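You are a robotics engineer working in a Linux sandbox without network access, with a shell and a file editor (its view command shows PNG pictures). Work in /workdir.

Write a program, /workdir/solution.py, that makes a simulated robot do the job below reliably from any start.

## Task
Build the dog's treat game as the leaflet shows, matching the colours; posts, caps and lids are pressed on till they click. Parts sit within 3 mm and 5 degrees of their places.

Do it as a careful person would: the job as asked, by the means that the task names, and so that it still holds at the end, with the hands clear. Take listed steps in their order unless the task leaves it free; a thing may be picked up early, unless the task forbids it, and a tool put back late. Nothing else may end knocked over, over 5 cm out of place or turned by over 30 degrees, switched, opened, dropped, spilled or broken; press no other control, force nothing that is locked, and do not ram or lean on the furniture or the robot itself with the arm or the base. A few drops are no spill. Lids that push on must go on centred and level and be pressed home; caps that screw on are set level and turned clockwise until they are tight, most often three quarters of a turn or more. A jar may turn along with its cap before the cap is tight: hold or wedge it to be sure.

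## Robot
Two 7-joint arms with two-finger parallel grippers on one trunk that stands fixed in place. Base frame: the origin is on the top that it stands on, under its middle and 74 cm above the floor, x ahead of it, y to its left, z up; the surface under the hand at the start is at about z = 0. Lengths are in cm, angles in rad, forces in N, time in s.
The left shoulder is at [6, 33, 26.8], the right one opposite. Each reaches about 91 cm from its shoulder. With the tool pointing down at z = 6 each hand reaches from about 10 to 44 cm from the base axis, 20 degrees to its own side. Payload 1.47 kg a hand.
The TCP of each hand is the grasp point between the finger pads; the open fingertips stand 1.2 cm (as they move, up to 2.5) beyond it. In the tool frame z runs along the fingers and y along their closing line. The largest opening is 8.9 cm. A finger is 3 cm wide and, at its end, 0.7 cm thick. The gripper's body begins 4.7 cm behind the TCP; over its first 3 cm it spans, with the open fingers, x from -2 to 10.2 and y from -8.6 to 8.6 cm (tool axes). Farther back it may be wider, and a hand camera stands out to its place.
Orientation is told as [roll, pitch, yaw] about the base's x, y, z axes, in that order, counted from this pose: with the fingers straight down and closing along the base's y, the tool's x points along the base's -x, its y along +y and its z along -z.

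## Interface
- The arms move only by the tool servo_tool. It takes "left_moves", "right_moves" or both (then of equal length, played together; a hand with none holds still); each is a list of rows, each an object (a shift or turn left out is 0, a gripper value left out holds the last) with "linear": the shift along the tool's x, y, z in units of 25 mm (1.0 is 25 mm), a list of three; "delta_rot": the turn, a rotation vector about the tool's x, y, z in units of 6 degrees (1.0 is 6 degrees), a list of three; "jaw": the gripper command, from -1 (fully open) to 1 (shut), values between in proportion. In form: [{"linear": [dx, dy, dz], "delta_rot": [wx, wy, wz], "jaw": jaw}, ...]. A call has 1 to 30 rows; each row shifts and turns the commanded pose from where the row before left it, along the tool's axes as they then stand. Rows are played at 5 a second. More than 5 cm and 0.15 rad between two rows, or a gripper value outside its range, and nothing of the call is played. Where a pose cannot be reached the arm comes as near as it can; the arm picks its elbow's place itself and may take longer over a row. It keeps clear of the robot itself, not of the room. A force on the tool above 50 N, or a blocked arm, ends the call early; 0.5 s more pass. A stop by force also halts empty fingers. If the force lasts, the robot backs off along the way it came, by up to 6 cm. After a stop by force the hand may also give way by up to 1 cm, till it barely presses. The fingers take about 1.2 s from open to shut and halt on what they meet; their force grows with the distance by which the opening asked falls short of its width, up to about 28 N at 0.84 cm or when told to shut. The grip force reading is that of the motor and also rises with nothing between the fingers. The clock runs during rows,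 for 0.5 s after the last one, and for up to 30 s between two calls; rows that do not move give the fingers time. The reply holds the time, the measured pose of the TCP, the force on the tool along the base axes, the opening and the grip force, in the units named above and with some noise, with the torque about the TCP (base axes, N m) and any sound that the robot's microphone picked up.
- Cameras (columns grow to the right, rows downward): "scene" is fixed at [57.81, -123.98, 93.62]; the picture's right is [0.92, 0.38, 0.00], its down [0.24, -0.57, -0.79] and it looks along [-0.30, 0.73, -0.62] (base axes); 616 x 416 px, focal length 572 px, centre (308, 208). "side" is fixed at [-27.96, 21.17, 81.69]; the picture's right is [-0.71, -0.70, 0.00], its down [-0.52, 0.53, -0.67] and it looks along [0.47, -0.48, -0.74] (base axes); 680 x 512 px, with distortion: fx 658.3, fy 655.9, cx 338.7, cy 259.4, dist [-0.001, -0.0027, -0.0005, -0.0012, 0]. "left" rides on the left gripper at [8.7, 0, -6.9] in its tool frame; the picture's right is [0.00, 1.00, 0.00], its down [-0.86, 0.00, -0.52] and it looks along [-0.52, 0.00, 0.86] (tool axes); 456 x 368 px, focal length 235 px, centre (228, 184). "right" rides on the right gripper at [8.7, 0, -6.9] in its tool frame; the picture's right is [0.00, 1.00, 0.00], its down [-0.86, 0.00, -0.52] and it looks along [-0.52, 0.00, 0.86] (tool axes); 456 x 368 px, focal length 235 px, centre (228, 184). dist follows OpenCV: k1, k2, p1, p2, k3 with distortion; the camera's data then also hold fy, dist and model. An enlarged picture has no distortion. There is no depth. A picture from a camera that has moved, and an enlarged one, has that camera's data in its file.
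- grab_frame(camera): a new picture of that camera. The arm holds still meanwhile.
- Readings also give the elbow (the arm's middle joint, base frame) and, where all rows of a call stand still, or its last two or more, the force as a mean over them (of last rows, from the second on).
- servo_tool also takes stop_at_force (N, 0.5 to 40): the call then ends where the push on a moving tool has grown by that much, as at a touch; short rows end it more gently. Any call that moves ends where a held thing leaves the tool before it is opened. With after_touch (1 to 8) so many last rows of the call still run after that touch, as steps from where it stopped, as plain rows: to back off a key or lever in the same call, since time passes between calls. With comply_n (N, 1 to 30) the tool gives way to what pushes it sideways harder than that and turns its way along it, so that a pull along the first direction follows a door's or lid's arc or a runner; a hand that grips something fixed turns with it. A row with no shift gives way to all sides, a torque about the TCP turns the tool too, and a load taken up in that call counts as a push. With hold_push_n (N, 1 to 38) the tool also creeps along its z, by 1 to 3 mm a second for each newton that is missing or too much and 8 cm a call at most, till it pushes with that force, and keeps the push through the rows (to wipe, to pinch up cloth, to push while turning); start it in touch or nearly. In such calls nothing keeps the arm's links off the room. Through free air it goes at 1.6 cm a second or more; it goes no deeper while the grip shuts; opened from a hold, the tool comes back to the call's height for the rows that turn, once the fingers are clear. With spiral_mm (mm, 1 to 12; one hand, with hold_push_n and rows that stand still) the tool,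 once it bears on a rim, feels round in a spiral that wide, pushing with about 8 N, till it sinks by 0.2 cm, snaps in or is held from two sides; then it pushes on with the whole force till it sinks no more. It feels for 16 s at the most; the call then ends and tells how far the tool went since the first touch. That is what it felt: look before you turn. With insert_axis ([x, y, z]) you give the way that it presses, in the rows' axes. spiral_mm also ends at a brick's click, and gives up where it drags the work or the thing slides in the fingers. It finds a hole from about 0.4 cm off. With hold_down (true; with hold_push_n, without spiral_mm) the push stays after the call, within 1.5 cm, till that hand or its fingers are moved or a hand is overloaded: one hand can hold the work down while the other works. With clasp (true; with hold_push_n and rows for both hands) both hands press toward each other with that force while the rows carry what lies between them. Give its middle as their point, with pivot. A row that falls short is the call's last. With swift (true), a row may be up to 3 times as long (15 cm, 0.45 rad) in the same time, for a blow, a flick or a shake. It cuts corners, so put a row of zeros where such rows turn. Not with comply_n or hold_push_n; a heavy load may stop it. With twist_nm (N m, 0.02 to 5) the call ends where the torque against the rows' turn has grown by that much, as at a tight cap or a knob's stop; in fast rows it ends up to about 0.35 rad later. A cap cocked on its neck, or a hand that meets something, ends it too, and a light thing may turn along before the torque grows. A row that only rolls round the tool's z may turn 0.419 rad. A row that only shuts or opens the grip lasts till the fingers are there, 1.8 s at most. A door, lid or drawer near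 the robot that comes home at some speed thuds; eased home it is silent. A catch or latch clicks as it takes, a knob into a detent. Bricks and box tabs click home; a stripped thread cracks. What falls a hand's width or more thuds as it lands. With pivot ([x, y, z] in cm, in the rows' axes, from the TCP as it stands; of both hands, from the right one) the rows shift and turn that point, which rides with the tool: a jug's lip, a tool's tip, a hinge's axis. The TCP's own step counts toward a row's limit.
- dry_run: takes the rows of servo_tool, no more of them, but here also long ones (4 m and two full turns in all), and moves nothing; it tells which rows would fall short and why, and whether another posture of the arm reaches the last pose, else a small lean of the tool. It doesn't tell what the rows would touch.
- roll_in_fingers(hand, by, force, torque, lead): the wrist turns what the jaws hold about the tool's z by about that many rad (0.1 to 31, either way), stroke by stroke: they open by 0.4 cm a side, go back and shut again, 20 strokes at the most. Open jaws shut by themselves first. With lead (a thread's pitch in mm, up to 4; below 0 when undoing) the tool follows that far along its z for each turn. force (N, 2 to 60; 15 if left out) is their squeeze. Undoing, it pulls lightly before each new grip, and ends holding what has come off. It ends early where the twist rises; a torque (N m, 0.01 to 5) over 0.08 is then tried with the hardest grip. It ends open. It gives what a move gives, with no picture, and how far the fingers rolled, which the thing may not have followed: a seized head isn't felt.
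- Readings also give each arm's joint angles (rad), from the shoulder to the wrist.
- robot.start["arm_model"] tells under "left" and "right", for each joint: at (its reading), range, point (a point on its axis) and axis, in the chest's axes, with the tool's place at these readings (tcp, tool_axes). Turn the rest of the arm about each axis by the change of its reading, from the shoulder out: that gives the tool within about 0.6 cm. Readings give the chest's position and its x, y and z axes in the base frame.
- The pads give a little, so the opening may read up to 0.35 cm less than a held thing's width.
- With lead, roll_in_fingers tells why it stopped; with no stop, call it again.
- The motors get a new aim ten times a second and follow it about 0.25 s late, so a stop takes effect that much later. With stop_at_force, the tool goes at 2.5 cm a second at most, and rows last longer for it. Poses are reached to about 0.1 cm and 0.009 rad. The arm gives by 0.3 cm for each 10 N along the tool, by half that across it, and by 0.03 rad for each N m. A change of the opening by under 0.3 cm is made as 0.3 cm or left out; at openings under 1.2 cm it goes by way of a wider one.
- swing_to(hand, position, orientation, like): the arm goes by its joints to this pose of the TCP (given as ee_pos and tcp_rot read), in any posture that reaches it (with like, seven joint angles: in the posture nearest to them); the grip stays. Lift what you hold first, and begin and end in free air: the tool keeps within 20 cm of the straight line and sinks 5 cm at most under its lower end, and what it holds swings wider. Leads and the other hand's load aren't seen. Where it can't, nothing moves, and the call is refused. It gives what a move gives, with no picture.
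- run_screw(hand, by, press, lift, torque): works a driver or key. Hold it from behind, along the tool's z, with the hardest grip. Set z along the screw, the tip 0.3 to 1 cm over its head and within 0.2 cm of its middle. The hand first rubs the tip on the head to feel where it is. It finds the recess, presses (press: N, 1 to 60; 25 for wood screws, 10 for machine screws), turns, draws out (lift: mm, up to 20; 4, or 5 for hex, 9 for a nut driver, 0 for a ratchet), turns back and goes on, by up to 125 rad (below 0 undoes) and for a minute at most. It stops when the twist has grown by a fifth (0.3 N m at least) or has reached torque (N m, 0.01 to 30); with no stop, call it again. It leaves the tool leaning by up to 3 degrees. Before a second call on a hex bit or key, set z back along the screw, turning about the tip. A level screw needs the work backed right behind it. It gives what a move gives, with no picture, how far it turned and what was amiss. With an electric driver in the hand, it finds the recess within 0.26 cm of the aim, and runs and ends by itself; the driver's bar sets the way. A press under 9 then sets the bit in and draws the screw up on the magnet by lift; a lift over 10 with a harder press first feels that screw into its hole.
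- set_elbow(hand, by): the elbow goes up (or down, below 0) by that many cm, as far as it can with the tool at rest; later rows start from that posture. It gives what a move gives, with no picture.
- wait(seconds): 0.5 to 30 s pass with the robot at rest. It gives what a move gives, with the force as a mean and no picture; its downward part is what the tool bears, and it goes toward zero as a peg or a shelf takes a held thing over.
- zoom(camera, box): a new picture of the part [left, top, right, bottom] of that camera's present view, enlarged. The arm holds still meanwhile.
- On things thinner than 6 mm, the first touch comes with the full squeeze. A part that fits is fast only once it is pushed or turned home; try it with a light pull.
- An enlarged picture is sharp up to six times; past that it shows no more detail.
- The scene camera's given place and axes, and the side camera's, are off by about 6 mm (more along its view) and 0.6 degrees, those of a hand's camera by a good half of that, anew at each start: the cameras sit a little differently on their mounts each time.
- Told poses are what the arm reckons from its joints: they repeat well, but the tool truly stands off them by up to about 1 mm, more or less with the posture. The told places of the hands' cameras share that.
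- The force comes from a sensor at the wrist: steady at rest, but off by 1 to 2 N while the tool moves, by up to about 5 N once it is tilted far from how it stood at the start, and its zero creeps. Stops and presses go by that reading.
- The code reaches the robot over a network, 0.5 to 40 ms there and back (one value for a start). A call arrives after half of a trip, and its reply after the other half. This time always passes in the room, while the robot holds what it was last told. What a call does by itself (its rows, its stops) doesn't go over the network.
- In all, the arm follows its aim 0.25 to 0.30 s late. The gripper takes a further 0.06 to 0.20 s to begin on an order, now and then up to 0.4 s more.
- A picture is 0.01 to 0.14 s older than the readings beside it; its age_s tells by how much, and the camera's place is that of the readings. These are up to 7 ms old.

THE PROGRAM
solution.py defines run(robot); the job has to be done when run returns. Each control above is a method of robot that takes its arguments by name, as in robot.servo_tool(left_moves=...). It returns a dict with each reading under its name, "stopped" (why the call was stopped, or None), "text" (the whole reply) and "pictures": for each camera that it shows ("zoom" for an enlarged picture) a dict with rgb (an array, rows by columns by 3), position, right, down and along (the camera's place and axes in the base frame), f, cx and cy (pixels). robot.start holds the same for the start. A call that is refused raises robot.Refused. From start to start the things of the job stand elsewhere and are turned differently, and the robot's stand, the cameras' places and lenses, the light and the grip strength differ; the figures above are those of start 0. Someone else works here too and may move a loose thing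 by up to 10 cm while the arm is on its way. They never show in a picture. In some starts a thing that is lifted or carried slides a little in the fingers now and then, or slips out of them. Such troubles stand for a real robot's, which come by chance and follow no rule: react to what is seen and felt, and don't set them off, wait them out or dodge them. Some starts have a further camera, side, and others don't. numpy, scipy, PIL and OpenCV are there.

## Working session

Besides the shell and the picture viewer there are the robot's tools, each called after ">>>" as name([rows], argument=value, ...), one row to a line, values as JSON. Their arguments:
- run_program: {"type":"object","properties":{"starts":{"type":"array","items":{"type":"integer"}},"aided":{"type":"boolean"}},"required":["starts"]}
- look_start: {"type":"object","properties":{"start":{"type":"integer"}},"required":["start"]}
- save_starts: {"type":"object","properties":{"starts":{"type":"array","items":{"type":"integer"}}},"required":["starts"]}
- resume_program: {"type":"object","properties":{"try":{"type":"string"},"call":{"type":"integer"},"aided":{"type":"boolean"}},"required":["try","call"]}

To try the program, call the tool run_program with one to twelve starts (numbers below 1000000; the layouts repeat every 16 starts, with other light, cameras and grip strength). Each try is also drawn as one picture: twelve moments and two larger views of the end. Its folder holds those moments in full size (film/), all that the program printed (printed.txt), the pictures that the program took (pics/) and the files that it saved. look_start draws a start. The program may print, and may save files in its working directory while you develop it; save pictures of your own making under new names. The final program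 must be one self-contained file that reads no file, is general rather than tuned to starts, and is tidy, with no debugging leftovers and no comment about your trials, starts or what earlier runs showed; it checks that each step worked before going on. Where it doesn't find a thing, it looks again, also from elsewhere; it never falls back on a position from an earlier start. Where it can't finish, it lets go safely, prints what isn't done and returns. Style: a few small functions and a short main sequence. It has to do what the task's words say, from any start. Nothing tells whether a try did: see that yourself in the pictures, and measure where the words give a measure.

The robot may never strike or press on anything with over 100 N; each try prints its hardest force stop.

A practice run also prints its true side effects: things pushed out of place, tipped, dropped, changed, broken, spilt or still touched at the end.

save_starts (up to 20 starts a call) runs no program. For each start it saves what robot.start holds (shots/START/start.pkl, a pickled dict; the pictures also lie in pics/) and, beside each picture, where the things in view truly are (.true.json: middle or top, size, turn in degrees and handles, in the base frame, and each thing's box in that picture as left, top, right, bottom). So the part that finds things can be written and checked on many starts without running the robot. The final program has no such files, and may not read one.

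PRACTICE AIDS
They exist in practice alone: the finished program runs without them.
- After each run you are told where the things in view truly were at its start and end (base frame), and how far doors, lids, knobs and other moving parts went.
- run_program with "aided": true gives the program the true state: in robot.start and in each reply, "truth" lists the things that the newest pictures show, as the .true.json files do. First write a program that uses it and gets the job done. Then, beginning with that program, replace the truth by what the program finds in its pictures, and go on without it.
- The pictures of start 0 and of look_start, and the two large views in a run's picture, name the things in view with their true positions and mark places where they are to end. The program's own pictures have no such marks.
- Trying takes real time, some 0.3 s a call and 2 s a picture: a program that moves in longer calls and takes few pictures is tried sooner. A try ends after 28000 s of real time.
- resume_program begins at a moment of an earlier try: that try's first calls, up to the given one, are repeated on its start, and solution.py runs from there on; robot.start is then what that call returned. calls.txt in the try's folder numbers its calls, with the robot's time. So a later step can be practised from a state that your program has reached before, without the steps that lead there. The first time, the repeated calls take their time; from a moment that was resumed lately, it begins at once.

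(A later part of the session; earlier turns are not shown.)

>>> run_program(starts=[1,2,3,4,5,6,7,8,9,10,11,12], aided=true)

```text
start 1: the program ran to its end; ended at 57 s after 35 calls; force stops 0; side effects: none; picture: runs/010_start1/film.png
truly, at the start (base frame, cm): treat game board middle [30.5, -23.7, 1.4], turned -73.0 degrees; green cup middle [28.2, -47.1, 2.3], turned 91.0 degrees; green cup middle [41.0, -48.0, 2.3], turned 95.0 degrees; green cup middle [41.3, -65.7, 2.3], turned 118.0 degrees; treat tube middle [15.3, -50.3, 5.0], turned -53.0 degrees; treat tube middle [15.8, -61.8, 5.0], turned -63.0 degrees; red post middle [9.2, 11.3, 6.0], turned -66.0 degrees; red post cap middle [25.6, 14.7, 1.0], turned -115.0 degrees; yellow post middle [22.2, 8.5, 6.0], turned -125.0 degrees; yellow post cap middle [29.5, 4.0, 1.0], turned -86.0 degrees; blue post middle [22.5, 2.6, 6.0], turned -61.0 degrees; blue post cap middle [28.0, -3.0, 1.0], turned -90.0 degrees; orange lid middle [43.2, -1.9, 0.8], turned 94.0 degrees; orange lid middle [32.9, 12.1, 0.8], turned 86.0 degrees
truly, at the end (base frame, cm): treat game board middle [30.5, -23.7, 1.4], turned -73.0 degrees; green cup middle [28.2, -47.1, 2.3], turned 91.0 degrees; green cup middle [41.0, -48.0, 2.3], turned 95.0 degrees; green cup middle [41.3, -65.7, 2.3], turned 118.0 degrees; treat tube middle [15.3, -50.3, 5.0], turned -53.0 degrees; treat tube middle [15.8, -61.8, 5.0], turned -63.0 degrees; red post middle [9.2, 11.3, 6.0], turned -66.0 degrees; red post cap middle [25.6, 14.7, 1.0], turned -115.0 degrees; yellow post middle [22.2, 8.5, 6.0], turned -125.0 degrees; yellow post cap middle [29.5, 4.0, 1.0], turned -86.0 degrees; blue post middle [22.5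, 2.6, 6.0], turned -61.0 degrees; blue post cap middle [28.0, -3.0, 1.0], turned -90.0 degrees; orange lid middle [43.2, -1.9, 0.8], turned 94.0 degrees; orange lid middle [32.9, 12.1, 0.8], turned 86.0 degrees; leaflet middle [56.4, -38.9, 13.3], turned -91.0 degrees
lookout left [32.98  0.   45.05 -0.    0.   -0.54] [-0.176 -0.876  0.091  2.295  0.127  1.183 -0.113] [-12.81  29.19  49.59]
elbow left [32.99  0.   45.06 -0.    0.   -0.54] [-0.176 -0.874  0.091  2.293  0.127  1.183 -0.113] [-12.81  29.19  49.59]
lookout right [33.06 -0.   45.02  0.   -0.   -0.54] [-0.19  -0.873  0.098  2.292  0.138  1.187 -0.124] [-12.6  -28.9   49.69]
elbow right [33.07 -0.   45.02  0.   -0.   -0.54] [-0.19  -0.871  0.098  2.292  0.138  1.187 -0.122] [-12.6  -28.9   49.69]
park left [27.96  0.25 44.96  0.   -0.   -0.  ] [-0.295 -0.567  0.024  1.909  0.017  1.798 -0.019] [-4.81 29.58 54.3 ]
park right [27.87 -0.25 44.97  0.    0.    0.  ] [-0.307 -0.567  0.031  1.908  0.021  1.801 -0.028] [ -4.69 -29.41  54.3 ]
survey right [ 2.441e+01 -5.700e-01  3.596e+01 -1.000e-02 -0.000e+00 -4.600e-01] [-0.469 -1.23  -0.045  2.637 -0.082  1.278  0.093] [-17.19 -21.5   41.49]
survey right [27.06  1.23 36.16 -0.    0.   -0.45] [ 0.588 -1.201  0.298  2.573  0.492  1.347 -0.483] [-16.11 -45.91  42.11]
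survey right [24.03  0.36 36.02  0.    0.   -0.45] [ 0.098 -1.25   0.112  2.628  0.202  1.318 -0.213] [-20.09 -35.01  41.02]
elbow right [24.03  0.36 36.02  0.    0.   -0.45] [ 0.099 -1.25   0.112  2.628  0.202  1.318 -0.213] [-20.09 -35.01  41.02]
calib right [ 2.620e+01  3.600e-01  2.192e+01 -1.500e+00 -0.000e+00  1.000e-02] [-0.407 -0.929  0.618  2.658  0.489  1.346  1.012] [-12.  -22.   47.8]
calib right [ 2.623e+01  3.700e-01  1.804e+01 -1.000e-02  0.000e+00 -0.000e+00] [-0.007 -0.752  0.351  2.777  0.269  1.101 -0.23 ] [-10.4 -31.1  51.6]
calib right [26.13  0.36 22.    1.51 -0.   -0.  ] [ 0.349 -0.756  0.01   2.693  0.009  1.203 -1.515] [ -9.3  -38.52  51.69]
elbow right [26.14  0.36 22.05  1.5  -0.   -0.  ] [ 0.349 -0.757  0.01   2.693  0.009  1.203 -1.513] [ -9.3  -38.52  51.69]

start 2: the program ran to its end; ended at 49 s after 36 calls; force stops 0; side effects: none; picture: runs/010_start2/film.png
truly, at the start (base frame, cm): treat game board middle [27.7, -22.5, 1.4], turned -83.0 degrees; green cup middle [22.9, -48.0, 2.3], turned 89.0 degrees; green cup middle [40.2, -56.3, 2.3], turned 123.0 degrees; green cup middle [34.4, -65.0, 2.3], turned 92.0 degrees; treat tube middle [14.2, -46.1, 5.0], turned -98.0 degrees; treat tube middle [17.2, -61.5, 5.0], turned -114.0 degrees; red post middle [8.6, 5.0, 6.0], turned -65.0 degrees; red post cap middle [26.1, 14.6, 1.0], turned -114.0 degrees; yellow post middle [12.9, -5.1, 6.0], turned -69.0 degrees; yellow post cap middle [25.6, 7.9, 1.0], turned -66.0 degrees; blue post middle [9.9, -11.3, 6.0], turned -129.0 degrees; blue post cap middle [18.9, -0.9, 1.0], turned -62.0 degrees; orange lid middle [30.9, -1.8, 0.8], turned 94.0 degrees; orange lid middle [35.7, 13.8, 0.8], turned 70.0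 degrees; leaflet middle [56.6, -22.7, 13.3], turned -97.0 degrees
truly, at the end (base frame, cm): treat game board middle [27.7, -22.5, 1.4], turned -83.0 degrees; green cup middle [22.9, -48.0, 2.3], turned 89.0 degrees; green cup middle [40.2, -56.3, 2.3], turned 123.0 degrees; green cup middle [34.4, -65.0, 2.3], turned 92.0 degrees; treat tube middle [14.2, -46.1, 5.0], turned -98.0 degrees; treat tube middle [17.2, -61.5, 5.0], turned -114.0 degrees; red post middle [8.6, 5.0, 6.0], turned -65.0 degrees; red post cap middle [26.1, 14.6, 1.0], turned -114.0 degrees; yellow post middle [12.9, -5.1, 6.0], turned -69.0 degrees; yellow post cap middle [25.6, 7.9, 1.0], turned -66.0 degrees; blue post middle [9.9, -11.3, 6.0], turned -129.0 degrees; blue post cap middle [18.9, -0.9, 1.0], turned -62.0 degrees; orange lid middle [30.9, -1.8, 0.8], turned 94.0 degrees; orange lid middle [35.7, 13.8, 0.8], turned 70.0 degrees; leaflet middle [56.6, -22.7, 13.3], turned -97.0 degrees
lookout left [59.61 -0.78 40.91 -2.35  0.    0.  ] [ 0.775  0.766  0.031  0.374 -0.024  2.    -2.344] [23.09 16.   44.32]
elbow left [59.61 -0.78 40.92 -2.35  0.    0.  ] [ 0.771  0.74   0.037  0.422 -0.028  1.979 -2.344] [22.79 16.39 44.88]
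lookout right [32.94 -0.   44.92 -0.   -0.   -0.54] [-0.4   -0.901  0.201  2.292  0.29   1.216 -0.253] [-11.82 -24.4   49.  ]
elbow right [32.95 -0.   44.92 -0.    0.   -0.54] [-0.173 -0.876  0.087  2.299  0.124  1.182 -0.106] [-12.8  -29.28  49.61]
park left [59.68 -0.78 40.92 -2.33  0.   -0.  ] [ 0.773  0.738  0.035  0.428 -0.026  1.974 -2.325] [22.8  16.41 45.  ]
park right [ 2.803e+01 -2.500e-01  4.503e+01  1.000e-02 -0.000e+00 -1.000e-02] [-0.288 -0.567  0.024  1.909  0.009  1.792 -0.024] [ -4.82 -29.7   54.3 ]
survey right [ 2.391e+01 -7.000e-01  3.593e+01 -1.000e-02 -0.000e+00 -4.500e-01] [-0.518 -1.243 -0.075  2.63  -0.14   1.311  0.152] [-16.78 -20.4   41.21]
survey right [30.35  1.21 36.06  0.   -0.   -0.45] [ 0.606 -1.073  0.337  2.536  0.483  1.236 -0.44 ] [-14.2  -44.91  45.21]
survey right [23.98  0.45 35.95 -0.    0.   -0.45] [ 0.178 -1.251  0.115  2.628  0.208  1.321 -0.215] [-19.91 -37.01  40.99]
elbow right [24.    0.45 35.95 -0.   -0.   -0.45] [ 0.178 -1.25   0.117  2.628  0.208  1.321 -0.215] [-19.91 -37.01  40.99]
calib right [24.14  0.45 21.97 -1.5  -0.    0.  ] [-0.304 -1.028  0.586  2.707  0.499  1.403  0.983] [-14.9  -23.41  45.69]
calib right [ 2.413e+01  4.500e-01  1.805e+01 -1.000e-02  0.000e+00  0.000e+00] [ 0.105 -0.848  0.321  2.827  0.265  1.154 -0.236] [-12.8  -33.31  49.88]
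calib right [24.12  0.45 21.96  1.51 -0.   -0.  ] [ 0.494 -0.845 -0.037  2.738 -0.028  1.246 -1.478] [-10.1  -41.91  50.2 ]
elbow right [24.1   0.45 21.98  1.5  -0.   -0.  ] [ 0.492 -0.846 -0.035  2.74  -0.028  1.248 -1.477] [-10.21 -41.87  50.1 ]

start 3: the program ran to its end; ended at 71 s after 37 calls; force stops 0; side effects: none; picture: runs/010_start3/film.png
truly, at the start (base frame, cm): treat game board middle [45.2, -0.8, 1.4], turned -178.0 degrees; green cup middle [22.8, -10.5, 2.3], turned 19.0 degrees; green cup middle [20.9, -0.6, 2.3], turned 19.0 degrees; green cup middle [5.1, 9.0, 2.3], turned -20.0 degrees; treat tube middle [22.2, 13.1, 5.0], turned 158.0 degrees; treat tube middle [12.1, 20.8, 5.0], turned 178.0 degrees; red post middle [69.6, 23.4, 6.0], turned -176.0 degrees; red post cap middle [71.7, 12.4, 1.0], turned -146.0 degrees; yellow post middle [79.2, 10.2, 6.0], turned 150.0 degrees; yellow post cap middle [79.0, 3.6, 1.0], turned 159.0 degrees; blue post middle [61.4, 17.6, 6.0], turned 154.0 degrees; blue post cap middle [65.3, 5.8, 1.0], turned 179.0 degrees; orange lid middle [69.0, -0.8, 0.8], turned -6.0 degrees; orange lid middle [79.7, -6.1, 0.8], turned -12.0 degrees; leaflet middle [55.3, -25.9, 13.3], turned -167.0 degrees
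truly, at the end (base frame, cm): treat game board middle [45.2, -0.8, 1.4], turned -178.0 degrees; green cup middle [22.8, -10.5, 2.3], turned 19.0 degrees; green cup middle [20.9, -0.6, 2.3], turned 19.0 degrees; green cup middle [5.1, 9.0, 2.3], turned -20.0 degrees; treat tube middle [22.2, 13.1, 5.0], turned 158.0 degrees; treat tube middle [12.1, 20.8, 5.0], turned 178.0 degrees; red post middle [69.6, 23.4, 6.0], turned -176.0 degrees; red post cap middle [71.7, 12.4, 1.0], turned -146.0 degrees; yellow post middle [79.2, 10.2, 6.0], turned 150.0 degrees; yellow post cap middle [79.0, 3.6, 1.0], turned 159.0 degrees; blue post middle [61.4, 17.6, 6.0], turned 154.0 degrees; blue post cap middle [65.3, 5.8, 1.0], turned 179.0 degrees; orange lid middle [69.0, -0.8, 0.8], turned -6.0 degrees; orange lid middle [79.7, -6.1, 0.8], turned -12.0 degrees; leaflet middle [55.3, -25.9, 13.3], turned -167.0 degrees
lookout left [32.98  0.   44.99 -0.    0.   -0.54] [ 0.424 -0.902 -0.215  2.285 -0.312  1.225  0.272] [-11.61  42.21  49.  ]
elbow left [33.    0.   44.99 -0.    0.   -0.54] [ 0.243 -0.88  -0.126  2.292 -0.182  1.192  0.155] [-12.5   38.3   49.51]
lookout right [32.99  0.   45.03 -0.   -0.   -0.54] [ 0.07  -0.869 -0.035  2.293 -0.052  1.18   0.047] [-12.88 -34.51  49.7 ]
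elbow right [33.    0.   45.03 -0.   -0.   -0.54] [ 0.07  -0.867 -0.035  2.293 -0.052  1.18   0.047] [-12.88 -34.51  49.7 ]
park left [ 2.797e+01  2.500e-01  4.501e+01  0.000e+00 -1.000e-02 -1.000e-02] [ 0.148 -0.593 -0.232  1.908 -0.127  1.808  0.175] [-5.8  35.99 53.92]
park right [28.03 -0.25 44.94  0.    0.   -0.  ] [-0.035 -0.572 -0.127  1.908 -0.068  1.799  0.093] [ -5.49 -33.28  54.31]
survey right [26.95  1.27 35.96  0.   -0.   -0.45] [ 0.735 -1.178  0.26   2.583  0.414  1.307 -0.403] [-13.61 -48.79  42.7 ]
survey left [ 6.201e+01 -4.000e-01  3.578e+01 -0.000e+00  1.000e-02 -4.500e-01] [ 0.422  0.141 -0.019  1.663 -0.002  0.887  0.002] [14.51 29.28 55.1 ]
survey right [40.73  0.69 35.89 -0.    0.   -0.45] [ 0.438 -0.6    0.194  2.356  0.171  0.935 -0.133] [ -5.61 -37.32  53.91]
elbow right [40.71  0.69 35.89 -0.    0.   -0.45] [ 0.438 -0.602  0.194  2.356  0.171  0.935 -0.133] [ -5.61 -37.32  53.91]
calib right [50.77  0.69 22.   -1.5  -0.    0.  ] [ 0.232  0.152  0.485  1.899 -0.084  1.112  1.56 ] [ 14.2  -28.51  55.1 ]
calib right [50.86  0.69 18.    0.    0.   -0.  ] [ 0.166  0.199  0.552  1.974 -0.122  0.997  0.087] [ 15.6  -28.61  54.61]
calib right [ 5.067e+01  6.900e-01  2.202e+01  1.500e+00 -0.000e+00  1.000e-02] [ 0.084  0.166  0.644  1.899 -0.112  1.117 -1.419] [ 14.71 -29.11  54.99]
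elbow right [ 5.067e+01  6.900e-01  2.204e+01  1.500e+00 -0.000e+00  1.000e-02] [ 0.084  0.164  0.644  1.901 -0.112  1.117 -1.417] [ 14.58 -29.1   54.99]

start 4: the program ran to its end; ended at 58 s after 35 calls; force stops 0; side effects: none; picture: runs/010_start4/film.png
truly, at the start (base frame, cm): treat game board middle [25.8, -26.7, 1.4], turned -81.0 degrees; green cup middle [37.3, -48.9, 2.3], turned 88.0 degrees; green cup middle [29.9, -55.5, 2.3], turned 114.0 degrees; green cup middle [24.7, -64.4, 2.3], turned 61.0 degrees; treat tube middle [17.4, -49.6, 5.0], turned -98.0 degrees; treat tube middle [14.2, -62.4, 5.0], turned -99.0 degrees; red post middle [12.4, 8.0, 6.0], turned -100.0 degrees; red post cap middle [17.8, 0.6, 1.0], turned -62.0 degrees; yellow post middle [10.2, -5.2, 6.0], turned -94.0 degrees; yellow post cap middle [16.3, -6.3, 1.0], turned -71.0 degrees; blue post middle [10.3, -10.4, 6.0], turned -86.0 degrees; blue post cap middle [34.3, -6.1, 1.0], turned -54.0 degrees; orange lid middle [27.3, 5.4, 0.8], turned 71.0 degrees; orange lid middle [39.3, 1.0, 0.8], turned 81.0 degrees; leaflet middle [57.6, -24.0, 13.3], turned -82.0 degrees
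truly, at the end (base frame, cm): treat game board middle [25.8, -26.7, 1.4], turned -81.0 degrees; green cup middle [37.3, -48.9, 2.3], turned 88.0 degrees; green cup middle [29.9, -55.5, 2.3], turned 114.0 degrees; green cup middle [24.7, -64.4, 2.3], turned 61.0 degrees; treat tube middle [17.4, -49.6, 5.0], turned -98.0 degrees; treat tube middle [14.2, -62.4, 5.0], turned -99.0 degrees; red post middle [12.4, 8.0, 6.0], turned -100.0 degrees; red post cap middle [17.8, 0.6, 1.0], turned -62.0 degrees; yellow post middle [10.2, -5.2, 6.0], turned -94.0 degrees; yellow post cap middle [16.3, -6.3, 1.0], turned -71.0 degrees; blue post middle [10.3, -10.4, 6.0], turned -86.0 degrees; blue post cap middle [34.3, -6.1, 1.0], turned -54.0 degrees; orange lid middle [27.3, 5.4, 0.8], turned 71.0 degrees; orange lid middle [39.3, 1.0, 0.8], turned 81.0 degrees; leaflet middle [57.6, -24.0, 13.3], turned -82.0 degrees
lookout left [32.95 -0.   45.   -0.    0.   -0.54] [-0.209 -0.883  0.108  2.299  0.155  1.183 -0.14 ] [-12.78  28.41  49.4 ]
elbow left [32.96 -0.   45.   -0.    0.   -0.54] [-0.209 -0.881  0.108  2.299  0.155  1.183 -0.141] [-12.81  28.4   49.49]
lookout right [33.02 -0.   44.95  0.   -0.   -0.54] [-0.442 -0.908  0.222  2.288  0.325  1.223 -0.286] [-11.48 -23.4   48.88]
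elbow right [33.05 -0.   44.94  0.    0.   -0.54] [-0.271 -0.881  0.138  2.295  0.199  1.19  -0.176] [-12.4  -27.09  49.4 ]
park left [2.802e+01 2.500e-01 4.501e+01 1.000e-02 0.000e+00 0.000e+00] [-0.333 -0.562  0.049  1.902  0.024  1.803 -0.03 ] [-4.52 29.09 54.4 ]
park right [27.94 -0.25 45.02  0.    0.   -0.  ] [-0.394 -0.572  0.086  1.909  0.047  1.798 -0.065] [ -4.39 -28.2   54.3 ]
survey right [ 2.398e+01 -8.300e-01  3.600e+01 -0.000e+00 -1.000e-02 -4.400e-01] [-0.667 -1.234 -0.066  2.627 -0.124  1.311  0.131] [-14.6  -17.2   41.41]
survey right [ 2.522e+01  1.250e+00  3.598e+01 -0.000e+00 -1.000e-02 -4.500e-01] [ 0.538 -1.29   0.295  2.592  0.52   1.428 -0.536] [-17.81 -45.41  39.82]
survey right [24.01  0.3  35.94  0.    0.   -0.45] [ 0.009 -1.251  0.126  2.628  0.227  1.326 -0.237] [-20.19 -32.61  41.02]
elbow right [24.02  0.31 35.97  0.    0.   -0.45] [ 0.278 -1.234  0.01   2.634  0.023  1.297 -0.024] [-19.01 -40.    41.4 ]
calib right [20.75  0.31 21.93 -1.5  -0.   -0.  ] [-0.199 -1.091  0.386  2.793  0.34   1.415  1.126] [-16.9  -26.41  44.71]
calib right [20.78  0.31 18.1   0.    0.    0.  ] [ 0.244 -0.995  0.058  2.913  0.054  1.222 -0.054] [-15.08 -38.    47.19]
calib right [20.84  0.31 21.97  1.5   0.   -0.  ] [ 0.665 -1.047 -0.276  2.8   -0.241  1.374 -1.236] [-11.11 -48.2   45.79]
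elbow right [20.83  0.31 21.97  1.5   0.   -0.  ] [ 0.579 -1.03  -0.211  2.803 -0.183  1.358 -1.297] [-12.2  -46.2   46.32]

start 5: the program ran to its end; ended at 63 s after 37 calls; force stops 0; side effects: none; picture: runs/010_start5/film.png
truly, at the start (base frame, cm): treat game board middle [30.7, -23.3, 1.4], turned -89.0 degrees; green cup middle [39.6, -44.7, 2.3], turned 98.0 degrees; green cup middle [34.6, -53.0, 2.3], turned 56.0 degrees; green cup middle [40.6, -65.6, 2.3], turned 67.0 degrees; treat tube middle [17.8, -47.4, 5.0], turned -114.0 degrees; treat tube middle [19.7, -61.0, 5.0], turned -101.0 degrees; red post middle [12.6, 11.3, 6.0], turned -113.0 degrees; red post cap middle [20.8, 10.8, 1.0], turned -98.0 degrees; yellow post middle [12.6, -8.6, 6.0], turned -94.0 degrees; yellow post cap middle [27.0, 5.3, 1.0], turned -87.0 degrees; blue post middle [20.7, 0.9, 6.0], turned -84.0 degrees; blue post cap middle [26.1, -4.2, 1.0], turned -101.0 degrees; orange lid middle [33.3, -3.5, 0.8], turned 112.0 degrees; orange lid middle [29.7, 13.5, 0.8], turned 120.0 degrees; leaflet middle [59.9, -30.1, 13.3], turned -81.0 degrees
truly, at the end (base frame, cm): treat game board middle [30.7, -23.3, 1.4], turned -89.0 degrees; green cup middle [39.6, -44.7, 2.3], turned 98.0 degrees; green cup middle [34.6, -53.0, 2.3], turned 56.0 degrees; green cup middle [40.6, -65.6, 2.3], turned 67.0 degrees; treat tube middle [17.8, -47.4, 5.0], turned -114.0 degrees; treat tube middle [19.7, -61.0, 5.0], turned -101.0 degrees; red post middle [12.6, 11.3, 6.0], turned -113.0 degrees; red post cap middle [20.8, 10.8, 1.0], turned -98.0 degrees; yellow post middle [12.6, -8.6, 6.0], turned -94.0 degrees; yellow post cap middle [27.0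, 5.3, 1.0], turned -87.0 degrees; blue post middle [20.7, 0.9, 6.0], turned -84.0 degrees; blue post cap middle [26.1, -4.2, 1.0], turned -101.0 degrees; orange lid middle [33.3, -3.5, 0.8], turned 112.0 degrees; orange lid middle [29.7, 13.5, 0.8], turned 120.0 degrees; leaflet middle [59.9, -30.1, 13.3], turned -81.0 degrees
lookout left [33.06  0.   45.03 -0.    0.   -0.54] [-0.014 -0.867  0.007  2.295  0.01   1.175 -0.01 ] [-12.89  32.71  49.8 ]
elbow left [33.08 -0.   45.03 -0.    0.   -0.54] [-0.014 -0.866  0.007  2.295  0.01   1.175 -0.012] [-12.89  32.71  49.8 ]
lookout right [33.01 -0.   44.94  0.    0.   -0.54] [-0.435 -0.904  0.218  2.286  0.318  1.225 -0.281] [-11.51 -23.6   49.01]
elbow right [33.03 -0.   44.94  0.    0.   -0.54] [-0.262 -0.88   0.134  2.293  0.194  1.192 -0.169] [-12.39 -27.3   49.49]
park left [27.91  0.25 45.06 -0.   -0.    0.  ] [-0.126 -0.569 -0.073  1.906 -0.04   1.803  0.054] [-5.31 31.98 54.29]
park right [27.93 -0.25 45.03 -0.   -0.    0.  ] [-0.387 -0.567  0.084  1.904  0.045  1.803 -0.059] [ -4.29 -28.28  54.3 ]
survey right [24.08 -0.71 35.88 -0.    0.   -0.46] [-0.604 -1.244 -0.047  2.641 -0.084  1.292  0.093] [-15.6  -18.39  41.21]
survey left [24.8  -0.95 36.09  0.    0.   -0.45] [ 0.494 -1.244  0.197  2.609  0.347  1.344 -0.358] [-17.51  44.5   41.11]
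survey right [23.99  0.37 36.01  0.    0.   -0.45] [-0.044 -1.271  0.169  2.621  0.314  1.356 -0.333] [-20.39 -31.    40.41]
elbow right [ 2.400e+01  3.700e-01  3.602e+01  1.000e-02  1.000e-02 -4.500e-01] [ 0.12  -1.25   0.105  2.628  0.194  1.318 -0.206] [-19.99 -35.62  40.98]
calib right [26.49  0.37 21.99 -1.5  -0.    0.  ] [-0.368 -0.906  0.599  2.656  0.473  1.326  1.03 ] [-12.  -22.9  48.3]
calib right [26.58  0.37 18.04 -0.   -0.    0.  ] [ 0.01  -0.733  0.344  2.768  0.257  1.091 -0.223] [ -9.99 -31.39  51.91]
calib right [26.53  0.37 21.96  1.5  -0.   -0.  ] [ 0.396 -0.737 -0.019  2.683 -0.012  1.194 -1.484] [ -8.5  -39.21  52.  ]
elbow right [26.53  0.37 21.99  1.49 -0.   -0.  ] [ 0.396 -0.737 -0.017  2.683 -0.012  1.194 -1.484] [ -8.5  -39.21  52.  ]

start 6: the program ran to its end; ended at 57 s after 35 calls; force stops 0; side effects: none; picture: runs/010_start6/film.png
truly, at the start (base frame, cm): treat game board middle [31.4, -28.8, 1.4], turned -93.0 degrees; green cup middle [28.0, -52.5, 2.3], turned 51.0 degrees; green cup middle [38.0, -55.5, 2.3], turned 65.0 degrees; green cup middle [34.7, -64.8, 2.3], turned 90.0 degrees; treat tube middle [10.1, -46.7, 5.0], turned -74.0 degrees; treat tube middle [15.4, -63.3, 5.0], turned -104.0 degrees; red post middle [8.2, -4.6, 6.0], turned -102.0 degrees; red post cap middle [28.2, 8.6, 1.0], turned -97.0 degrees; yellow post middle [18.5, 1.6, 6.0], turned -87.0 degrees; yellow post cap middle [21.9, -8.3, 1.0], turned -88.0 degrees; blue post middle [16.0, -18.3, 6.0], turned -78.0 degrees; blue post cap middle [29.6, -4.7, 1.0], turned -83.0 degrees; orange lid middle [44.2, -7.0, 0.8], turned 59.0 degrees; orange lid middle [28.3, 2.3, 0.8], turned 89.0 degrees; leaflet middle [60.3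, -33.4, 13.3], turned -89.0 degrees
truly, at the end (base frame, cm): treat game board middle [31.4, -28.8, 1.4], turned -93.0 degrees; green cup middle [28.0, -52.5, 2.3], turned 51.0 degrees; green cup middle [38.0, -55.5, 2.3], turned 65.0 degrees; green cup middle [34.7, -64.8, 2.3], turned 90.0 degrees; treat tube middle [10.1, -46.7, 5.0], turned -74.0 degrees; treat tube middle [15.4, -63.3, 5.0], turned -104.0 degrees; red post middle [8.2, -4.6, 6.0], turned -102.0 degrees; red post cap middle [28.2, 8.6, 1.0], turned -97.0 degrees; yellow post middle [18.5, 1.6, 6.0], turned -87.0 degrees; yellow post cap middle [21.9, -8.3, 1.0], turned -88.0 degrees; blue post middle [16.0, -18.3, 6.0], turned -78.0 degrees; blue post cap middle [29.6, -4.7, 1.0], turned -83.0 degrees; orange lid middle [44.2, -7.0, 0.8], turned 59.0 degrees; orange lid middle [28.3, 2.3, 0.8], turned 89.0 degrees; leaflet middle [60.3, -33.4, 13.3], turned -89.0 degrees
lookout left [33.08 -0.   45.05  0.    0.   -0.54] [-0.014 -0.869  0.009  2.297  0.012  1.169 -0.007] [-13.    32.72  49.69]
elbow left [33.09 -0.   45.05  0.    0.   -0.54] [-0.012 -0.869  0.009  2.297  0.01   1.171 -0.009] [-13.    32.72  49.69]
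lookout right [33.09 -0.   45.03  0.    0.   -0.54] [-0.4   -0.897  0.201  2.288  0.297  1.215 -0.262] [-11.71 -24.42  49.09]
elbow right [33.1  -0.   45.    0.    0.   -0.54] [-0.183 -0.874  0.094  2.295  0.14   1.18  -0.122] [-12.7  -29.01  49.59]
park left [27.93  0.25 45.05  0.    0.   -0.  ] [-0.126 -0.569 -0.073  1.906 -0.044  1.801  0.056] [-5.31 31.99 54.31]
park right [ 2.796e+01 -2.500e-01  4.502e+01 -1.000e-02 -0.000e+00  0.000e+00] [-0.309 -0.562  0.037  1.904  0.016  1.801 -0.017] [ -4.59 -29.41  54.39]
survey right [24.09 -0.87 35.98  0.    0.   -0.45] [-0.618 -1.244 -0.11   2.628 -0.19   1.314  0.195] [-15.62 -18.42  41.2 ]
survey right [ 2.961e+01  9.600e-01  3.593e+01  0.000e+00 -1.000e-02 -4.500e-01] [ 0.469 -1.072  0.276  2.559  0.389  1.211 -0.361] [-15.37 -42.29  45.21]
survey right [ 2.393e+01  1.600e-01  3.587e+01 -0.000e+00  1.000e-02 -4.500e-01] [ 0.024 -1.246  0.056  2.639  0.11   1.3   -0.115] [-20.1  -33.31  41.11]
elbow right [ 2.394e+01  1.600e-01  3.587e+01  0.000e+00  1.000e-02 -4.500e-01] [ 0.024 -1.246  0.058  2.637  0.11   1.3   -0.115] [-20.1 -33.4  41.1]
calib right [ 2.572e+01  1.600e-01  2.207e+01 -1.500e+00  0.000e+00  1.000e-02] [-0.471 -0.887  0.517  2.674  0.405  1.314  1.1  ] [-10.49 -21.71  48.91]
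calib right [ 2.574e+01  1.600e-01  1.802e+01  0.000e+00 -0.000e+00 -1.000e-02] [-0.086 -0.757  0.239  2.798  0.18   1.087 -0.157] [-10.31 -30.41  51.6 ]
calib right [25.72  0.16 21.91  1.5   0.   -0.  ] [ 0.286 -0.777 -0.106  2.704 -0.077  1.211 -1.429] [ -9.99 -38.3   51.39]
elbow right [25.71  0.16 21.91  1.5   0.   -0.  ] [ 0.286 -0.777 -0.105  2.704 -0.077  1.211 -1.429] [ -9.99 -38.3   51.39]

start 7: the program ran to its end; ended at 63 s after 37 calls; force stops 0; side effects: none; picture: runs/010_start7/film.png
truly, at the start (base frame, cm): treat game board middle [24.6, -23.3, 1.4], turned -103.0 degrees; green cup middle [33.8, -45.8, 2.3], turned 106.0 degrees; green cup middle [22.3, -47.2, 2.3], turned 97.0 degrees; green cup middle [39.9, -58.5, 2.3], turned 108.0 degrees; treat tube middle [14.1, -49.5, 5.0], turned -105.0 degrees; treat tube middle [21.9, -62.7, 5.0], turned -78.0 degrees; red post middle [12.3, 11.4, 6.0], turned -73.0 degrees; red post cap middle [23.7, 15.0, 1.0], turned -122.0 degrees; yellow post middle [11.7, 2.5, 6.0], turned -120.0 degrees; yellow post cap middle [41.4, -5.9, 1.0], turned -70.0 degrees; blue post middle [21.4, -2.9, 6.0], turned -90.0 degrees; blue post cap middle [29.1, -0.6, 1.0], turned -88.0 degrees; orange lid middle [43.2, 2.1, 0.8], turned 85.0 degrees; orange lid middle [33.4, 10.6, 0.8], turned 118.0 degrees; leaflet middle [59.7, -24.2, 13.3], turned -93.0 degrees
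truly, at the end (base frame, cm): treat game board middle [24.6, -23.3, 1.4], turned -103.0 degrees; green cup middle [33.8, -45.8, 2.3], turned 106.0 degrees; green cup middle [22.3, -47.2, 2.3], turned 97.0 degrees; green cup middle [39.9, -58.5, 2.3], turned 108.0 degrees; treat tube middle [14.1, -49.5, 5.0], turned -105.0 degrees; treat tube middle [21.9, -62.7, 5.0], turned -78.0 degrees; red post middle [12.3, 11.4, 6.0], turned -73.0 degrees; red post cap middle [23.7, 15.0, 1.0], turned -122.0 degrees; yellow post middle [11.7, 2.5, 6.0], turned -120.0 degrees; yellow post cap middle [41.4, -5.9, 1.0], turned -70.0 degrees; blue post middle [21.4, -2.9, 6.0], turned -90.0 degrees; blue post cap middle [29.1, -0.6, 1.0], turned -88.0 degrees; orange lid middle [43.2, 2.1, 0.8], turned 85.0 degrees; orange lid middle [33.4, 10.6, 0.8], turned 118.0 degrees; leaflet middle [59.7, -24.2, 13.3], turned -93.0 degrees
lookout left [32.96 -0.   44.97 -0.   -0.   -0.54] [-0.131 -0.873  0.068  2.295  0.098  1.182 -0.086] [-12.89  30.2   49.7 ]
elbow left [32.96 -0.   44.99  0.   -0.   -0.54] [-0.131 -0.873  0.068  2.295  0.098  1.182 -0.086] [-12.89  30.2   49.7 ]
lookout right [32.98  0.   44.98 -0.   -0.   -0.54] [ 0.086 -0.874 -0.042  2.3   -0.063  1.173  0.058] [-13.   -34.82  49.61]
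elbow right [32.99  0.   44.99 -0.   -0.   -0.54] [ 0.086 -0.873 -0.042  2.3   -0.063  1.173  0.058] [-13.   -34.82  49.61]
park left [ 2.798e+01  2.500e-01  4.505e+01 -0.000e+00  0.000e+00 -1.000e-02] [-0.25  -0.567  0.002  1.909 -0.002  1.796 -0.002] [-5.01 30.21 54.3 ]
park right [ 2.795e+01 -2.500e-01  4.504e+01  1.000e-02  0.000e+00  0.000e+00] [-0.019 -0.571 -0.14   1.904 -0.073  1.806  0.096] [ -5.5  -33.48  54.29]
survey right [ 2.391e+01 -1.100e+00  3.600e+01 -0.000e+00 -1.000e-02 -4.500e-01] [-0.518 -1.3   -0.225  2.611 -0.429  1.414  0.461] [-17.9  -20.7   39.59]
survey left [25.23 -0.93 36.    0.   -0.   -0.45] [ 0.389 -1.244  0.236  2.602  0.408  1.358 -0.415] [-18.6   41.78  41.  ]
survey right [24.04  0.48 36.01  0.    0.   -0.45] [ 0.297 -1.239  0.077  2.63   0.14   1.306 -0.148] [-19.01 -40.2   41.31]
elbow right [24.05  0.48 36.01  0.    0.   -0.45] [ 0.297 -1.237  0.077  2.628  0.14   1.307 -0.148] [-19.01 -40.2   41.31]
calib right [21.06  0.48 21.98 -1.51 -0.   -0.  ] [-0.168 -1.138  0.483  2.779  0.438  1.457  1.021] [-17.89 -26.5   43.31]
calib right [20.89  0.48 17.99  0.   -0.    0.  ] [ 0.29  -0.997  0.175  2.909  0.155  1.225 -0.148] [-15.21 -38.41  47.1 ]
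calib right [21.    0.48 22.02  1.5   0.   -0.  ] [ 0.712 -1.011 -0.182  2.798 -0.155  1.349 -1.335] [-10.1  -48.21  46.71]
elbow right [21.02  0.48 21.98  1.5  -0.   -0.  ] [ 0.712 -1.014 -0.18   2.8   -0.157  1.347 -1.333] [-10.1  -48.21  46.71]

start 8: the program ran to its end; ended at 58 s after 35 calls; force stops 0; side effects: none; picture: runs/010_start8/film.png
truly, at the start (base frame, cm): treat game board middle [33.7, -28.7, 1.4], turned -82.0 degrees; green cup middle [36.4, -49.2, 2.3], turned 66.0 degrees; green cup middle [27.5, -59.3, 2.3], turned 87.0 degrees; green cup middle [40.4, -69.9, 2.3], turned 67.0 degrees; treat tube middle [16.1, -47.7, 5.0], turned -77.0 degrees; treat tube middle [17.1, -66.2, 5.0], turned -73.0 degrees; red post middle [18.1, 9.3, 6.0], turned -126.0 degrees; red post cap middle [26.8, 10.2, 1.0], turned -113.0 degrees; yellow post middle [19.6, -1.5, 6.0], turned -72.0 degrees; yellow post cap middle [31.8, 1.9, 1.0], turned -71.0 degrees; blue post middle [19.6, -8.9, 6.0], turned -110.0 degrees; blue post cap middle [31.1, -8.4, 1.0], turned -93.0 degrees; orange lid middle [39.3, -5.9, 0.8], turned 95.0 degrees; orange lid middle [42.4, 8.1, 0.8], turned 99.0 degrees; leaflet middle [60.8, -19.7, 13.3], turned -78.0 degrees
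truly, at the end (base frame, cm): treat game board middle [33.7, -28.7, 1.4], turned -82.0 degrees; green cup middle [36.4, -49.2, 2.3], turned 66.0 degrees; green cup middle [27.5, -59.3, 2.3], turned 87.0 degrees; green cup middle [40.4, -69.9, 2.3], turned 67.0 degrees; treat tube middle [16.1, -47.7, 5.0], turned -77.0 degrees; treat tube middle [17.1, -66.2, 5.0], turned -73.0 degrees; red post middle [18.1, 9.3, 6.0], turned -126.0 degrees; red post cap middle [26.8, 10.2, 1.0], turned -113.0 degrees; yellow post middle [19.6, -1.5, 6.0], turned -72.0 degrees; yellow post cap middle [31.8, 1.9, 1.0], turned -71.0 degrees; blue post middle [19.6, -8.9, 6.0], turned -110.0 degrees; blue post cap middle [31.1, -8.4, 1.0], turned -93.0 degrees; orange lid middle [39.3, -5.9, 0.8], turned 95.0 degrees; orange lid middle [42.4, 8.1, 0.8], turned 99.0 degrees; leaflet middle [60.8, -19.7, 13.3], turned -78.0 degrees
lookout left [33.02 -0.   45.07 -0.    0.   -0.54] [-2.000e-03 -8.710e-01  2.000e-03  2.299e+00  2.000e-03  1.171e+00
 -3.000e-03] [-12.99  32.9   49.7 ]
elbow left [33.03 -0.   45.08 -0.    0.   -0.54] [-2.000e-03 -8.710e-01  2.000e-03  2.297e+00  2.000e-03  1.171e+00
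 -5.000e-03] [-13.   33.   49.7]
lookout right [33.03 -0.   44.96  0.   -0.   -0.54] [-0.426 -0.906  0.215  2.292  0.312  1.216 -0.278] [-11.72 -23.8   48.88]
elbow right [33.05 -0.   44.97 -0.   -0.   -0.54] [-0.248 -0.881  0.127  2.297  0.182  1.185 -0.161] [-12.48 -27.59  49.48]
park left [ 2.795e+01  2.500e-01  4.504e+01  1.000e-02 -0.000e+00  1.000e-02] [-0.113 -0.56  -0.08   1.899 -0.044  1.81   0.063] [-5.1  32.19 54.41]
park right [28.   -0.25 45.04 -0.    0.   -0.  ] [-0.372 -0.564  0.07   1.902  0.042  1.803 -0.052] [ -4.3  -28.6   54.38]
survey right [26.62 -0.72 36.04  0.    0.   -0.45] [-0.592 -1.133 -0.066  2.604 -0.099  1.225  0.093] [-14.41 -19.69  44.  ]
survey right [27.21  1.01 35.91  0.   -0.   -0.45] [ 0.438 -1.176  0.281  2.578  0.442  1.312 -0.433] [-17.41 -42.32  42.69]
survey right [24.    0.15 35.97 -0.    0.   -0.45] [-0.054 -1.244  0.087  2.632  0.161  1.311 -0.161] [-20.01 -31.11  41.11]
elbow right [24.01  0.15 35.96 -0.    0.   -0.45] [-0.052 -1.244  0.087  2.632  0.161  1.311 -0.161] [-19.99 -31.19  41.19]
calib right [28.02  0.15 22.01 -1.5  -0.   -0.  ] [-0.572 -0.829  0.604  2.623  0.447  1.278  1.07 ] [ -8.09 -20.4   49.8 ]
calib right [27.98  0.15 17.92  0.   -0.    0.  ] [-0.185 -0.658  0.319  2.733  0.223  1.052 -0.194] [ -7.39 -28.8   52.98]
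calib right [ 2.808e+01  1.600e-01  2.205e+01  1.500e+00  1.000e-02 -0.000e+00] [ 0.155 -0.672 -0.003  2.644  0.003  1.166 -1.504] [ -7.89 -35.2   53.  ]
elbow right [28.07  0.16 22.05  1.5   0.   -0.  ] [ 0.155 -0.674 -0.003  2.646  0.003  1.166 -1.504] [ -8.  -35.2  53. ]

start 9: the program ran to its end; ended at 66 s after 37 calls; force stops 0; side effects: none; picture: runs/010_start9/film.png
truly, at the start (base frame, cm): treat game board middle [30.5, -23.7, 1.4], turned -65.0 degrees; green cup middle [35.3, -45.9, 2.3], turned 59.0 degrees; green cup middle [42.7, -54.3, 2.3], turned 80.0 degrees; green cup middle [40.4, -64.8, 2.3], turned 73.0 degrees; treat tube middle [20.0, -48.1, 5.0], turned -56.0 degrees; treat tube middle [21.4, -62.2, 5.0], turned -77.0 degrees; red post middle [9.9, 0.2, 6.0], turned -96.0 degrees; red post cap middle [19.6, 15.5, 1.0], turned -74.0 degrees; yellow post middle [11.4, 5.5, 6.0], turned -101.0 degrees; yellow post cap middle [22.1, 9.0, 1.0], turned -86.0 degrees; blue post middle [11.4, -11.7, 6.0], turned -68.0 degrees; blue post cap middle [15.6, -2.6, 1.0], turned -88.0 degrees; orange lid middle [37.4, -0.4, 0.8], turned 92.0 degrees; orange lid middle [46.2, 1.2, 0.8], turned 77.0 degrees; leaflet middle [62.1, -24.0, 13.3], turned -90.0 degrees
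truly, at the end (base frame, cm): treat game board middle [30.5, -23.7, 1.4], turned -65.0 degrees; green cup middle [35.3, -45.9, 2.3], turned 59.0 degrees; green cup middle [42.7, -54.3, 2.3], turned 80.0 degrees; green cup middle [40.4, -64.8, 2.3], turned 73.0 degrees; treat tube middle [20.0, -48.1, 5.0], turned -56.0 degrees; treat tube middle [21.4, -62.2, 5.0], turned -77.0 degrees; red post middle [9.9, 0.2, 6.0], turned -96.0 degrees; red post cap middle [19.6, 15.5, 1.0], turned -74.0 degrees; yellow post middle [11.4, 5.5, 6.0], turned -101.0 degrees; yellow post cap middle [22.1, 9.0, 1.0], turned -86.0 degrees; blue post middle [11.4, -11.7, 6.0], turned -68.0 degrees; blue post cap middle [15.6, -2.6, 1.0], turned -88.0 degrees; orange lid middle [37.4, -0.4, 0.8], turned 92.0 degrees; orange lid middle [46.2, 1.2, 0.8], turned 77.0 degrees; leaflet middle [62.1, -24.0, 13.3], turned -90.0 degrees
lookout left [ 3.309e+01 -0.000e+00  4.505e+01  0.000e+00  1.000e-02 -5.400e-01] [ 0.07  -0.867 -0.033  2.295 -0.054  1.175  0.047] [-12.9   34.5   49.78]
elbow left [ 3.309e+01 -0.000e+00  4.505e+01  0.000e+00  1.000e-02 -5.400e-01] [ 0.07  -0.867 -0.033  2.295 -0.056  1.175  0.047] [-12.9   34.5   49.78]
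lookout right [32.96  0.   45.1  -0.   -0.   -0.54] [-0.038 -0.869  0.021  2.293  0.03   1.178 -0.023] [-13.   -32.19  49.69]
elbow right [32.97  0.   45.09 -0.   -0.   -0.54] [-0.038 -0.869  0.021  2.293  0.03   1.178 -0.023] [-13.   -32.19  49.69]
park left [ 2.796e+01  2.500e-01  4.489e+01 -1.000e-02 -0.000e+00  0.000e+00] [-0.033 -0.572 -0.133  1.908 -0.068  1.801  0.086] [-5.5  33.3  54.31]
park right [ 2.803e+01 -2.500e-01  4.503e+01  1.000e-02 -0.000e+00  0.000e+00] [-0.148 -0.56  -0.061  1.901 -0.033  1.803  0.038] [ -5.1  -31.7   54.39]
survey right [27.23 -0.5  35.94 -0.   -0.   -0.45] [-0.3   -1.122 -0.101  2.606 -0.162  1.208  0.157] [-17.18 -26.42  44.19]
survey left [24.3  -1.3  35.93 -0.    0.   -0.45] [ 0.747 -1.279  0.227  2.609  0.407  1.391 -0.435] [-14.3   50.21  40.11]
survey right [ 2.404e+01  3.700e-01  3.603e+01 -1.000e-02 -0.000e+00 -4.500e-01] [ 0.152 -1.243  0.094  2.628  0.162  1.312 -0.164] [-19.82 -36.52  41.19]
elbow right [ 2.405e+01  3.700e-01  3.603e+01 -1.000e-02 -0.000e+00 -4.500e-01] [ 0.152 -1.241  0.094  2.627  0.162  1.312 -0.162] [-19.82 -36.52  41.19]
calib right [26.21  0.37 22.02 -1.5   0.    0.  ] [-0.349 -0.904  0.574  2.663  0.457  1.326  1.047] [-12.1  -23.38  48.4 ]
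calib right [26.19  0.36 17.99  0.   -0.    0.  ] [ 0.049 -0.742  0.293  2.78   0.222  1.089 -0.197] [-10.12 -32.31  51.79]
calib right [26.16  0.37 21.99  1.5  -0.    0.  ] [ 0.421 -0.754 -0.045  2.691 -0.037  1.203 -1.464] [ -8.7 -39.9  51.8]
elbow right [26.17  0.37 22.03  1.5  -0.   -0.  ] [ 0.421 -0.754 -0.045  2.691 -0.037  1.203 -1.464] [ -8.7  -39.89  51.7 ]

start 10: the program ran to its end; ended at 56 s after 35 calls; force stops 0; side effects: none; picture: runs/010_start10/film.png
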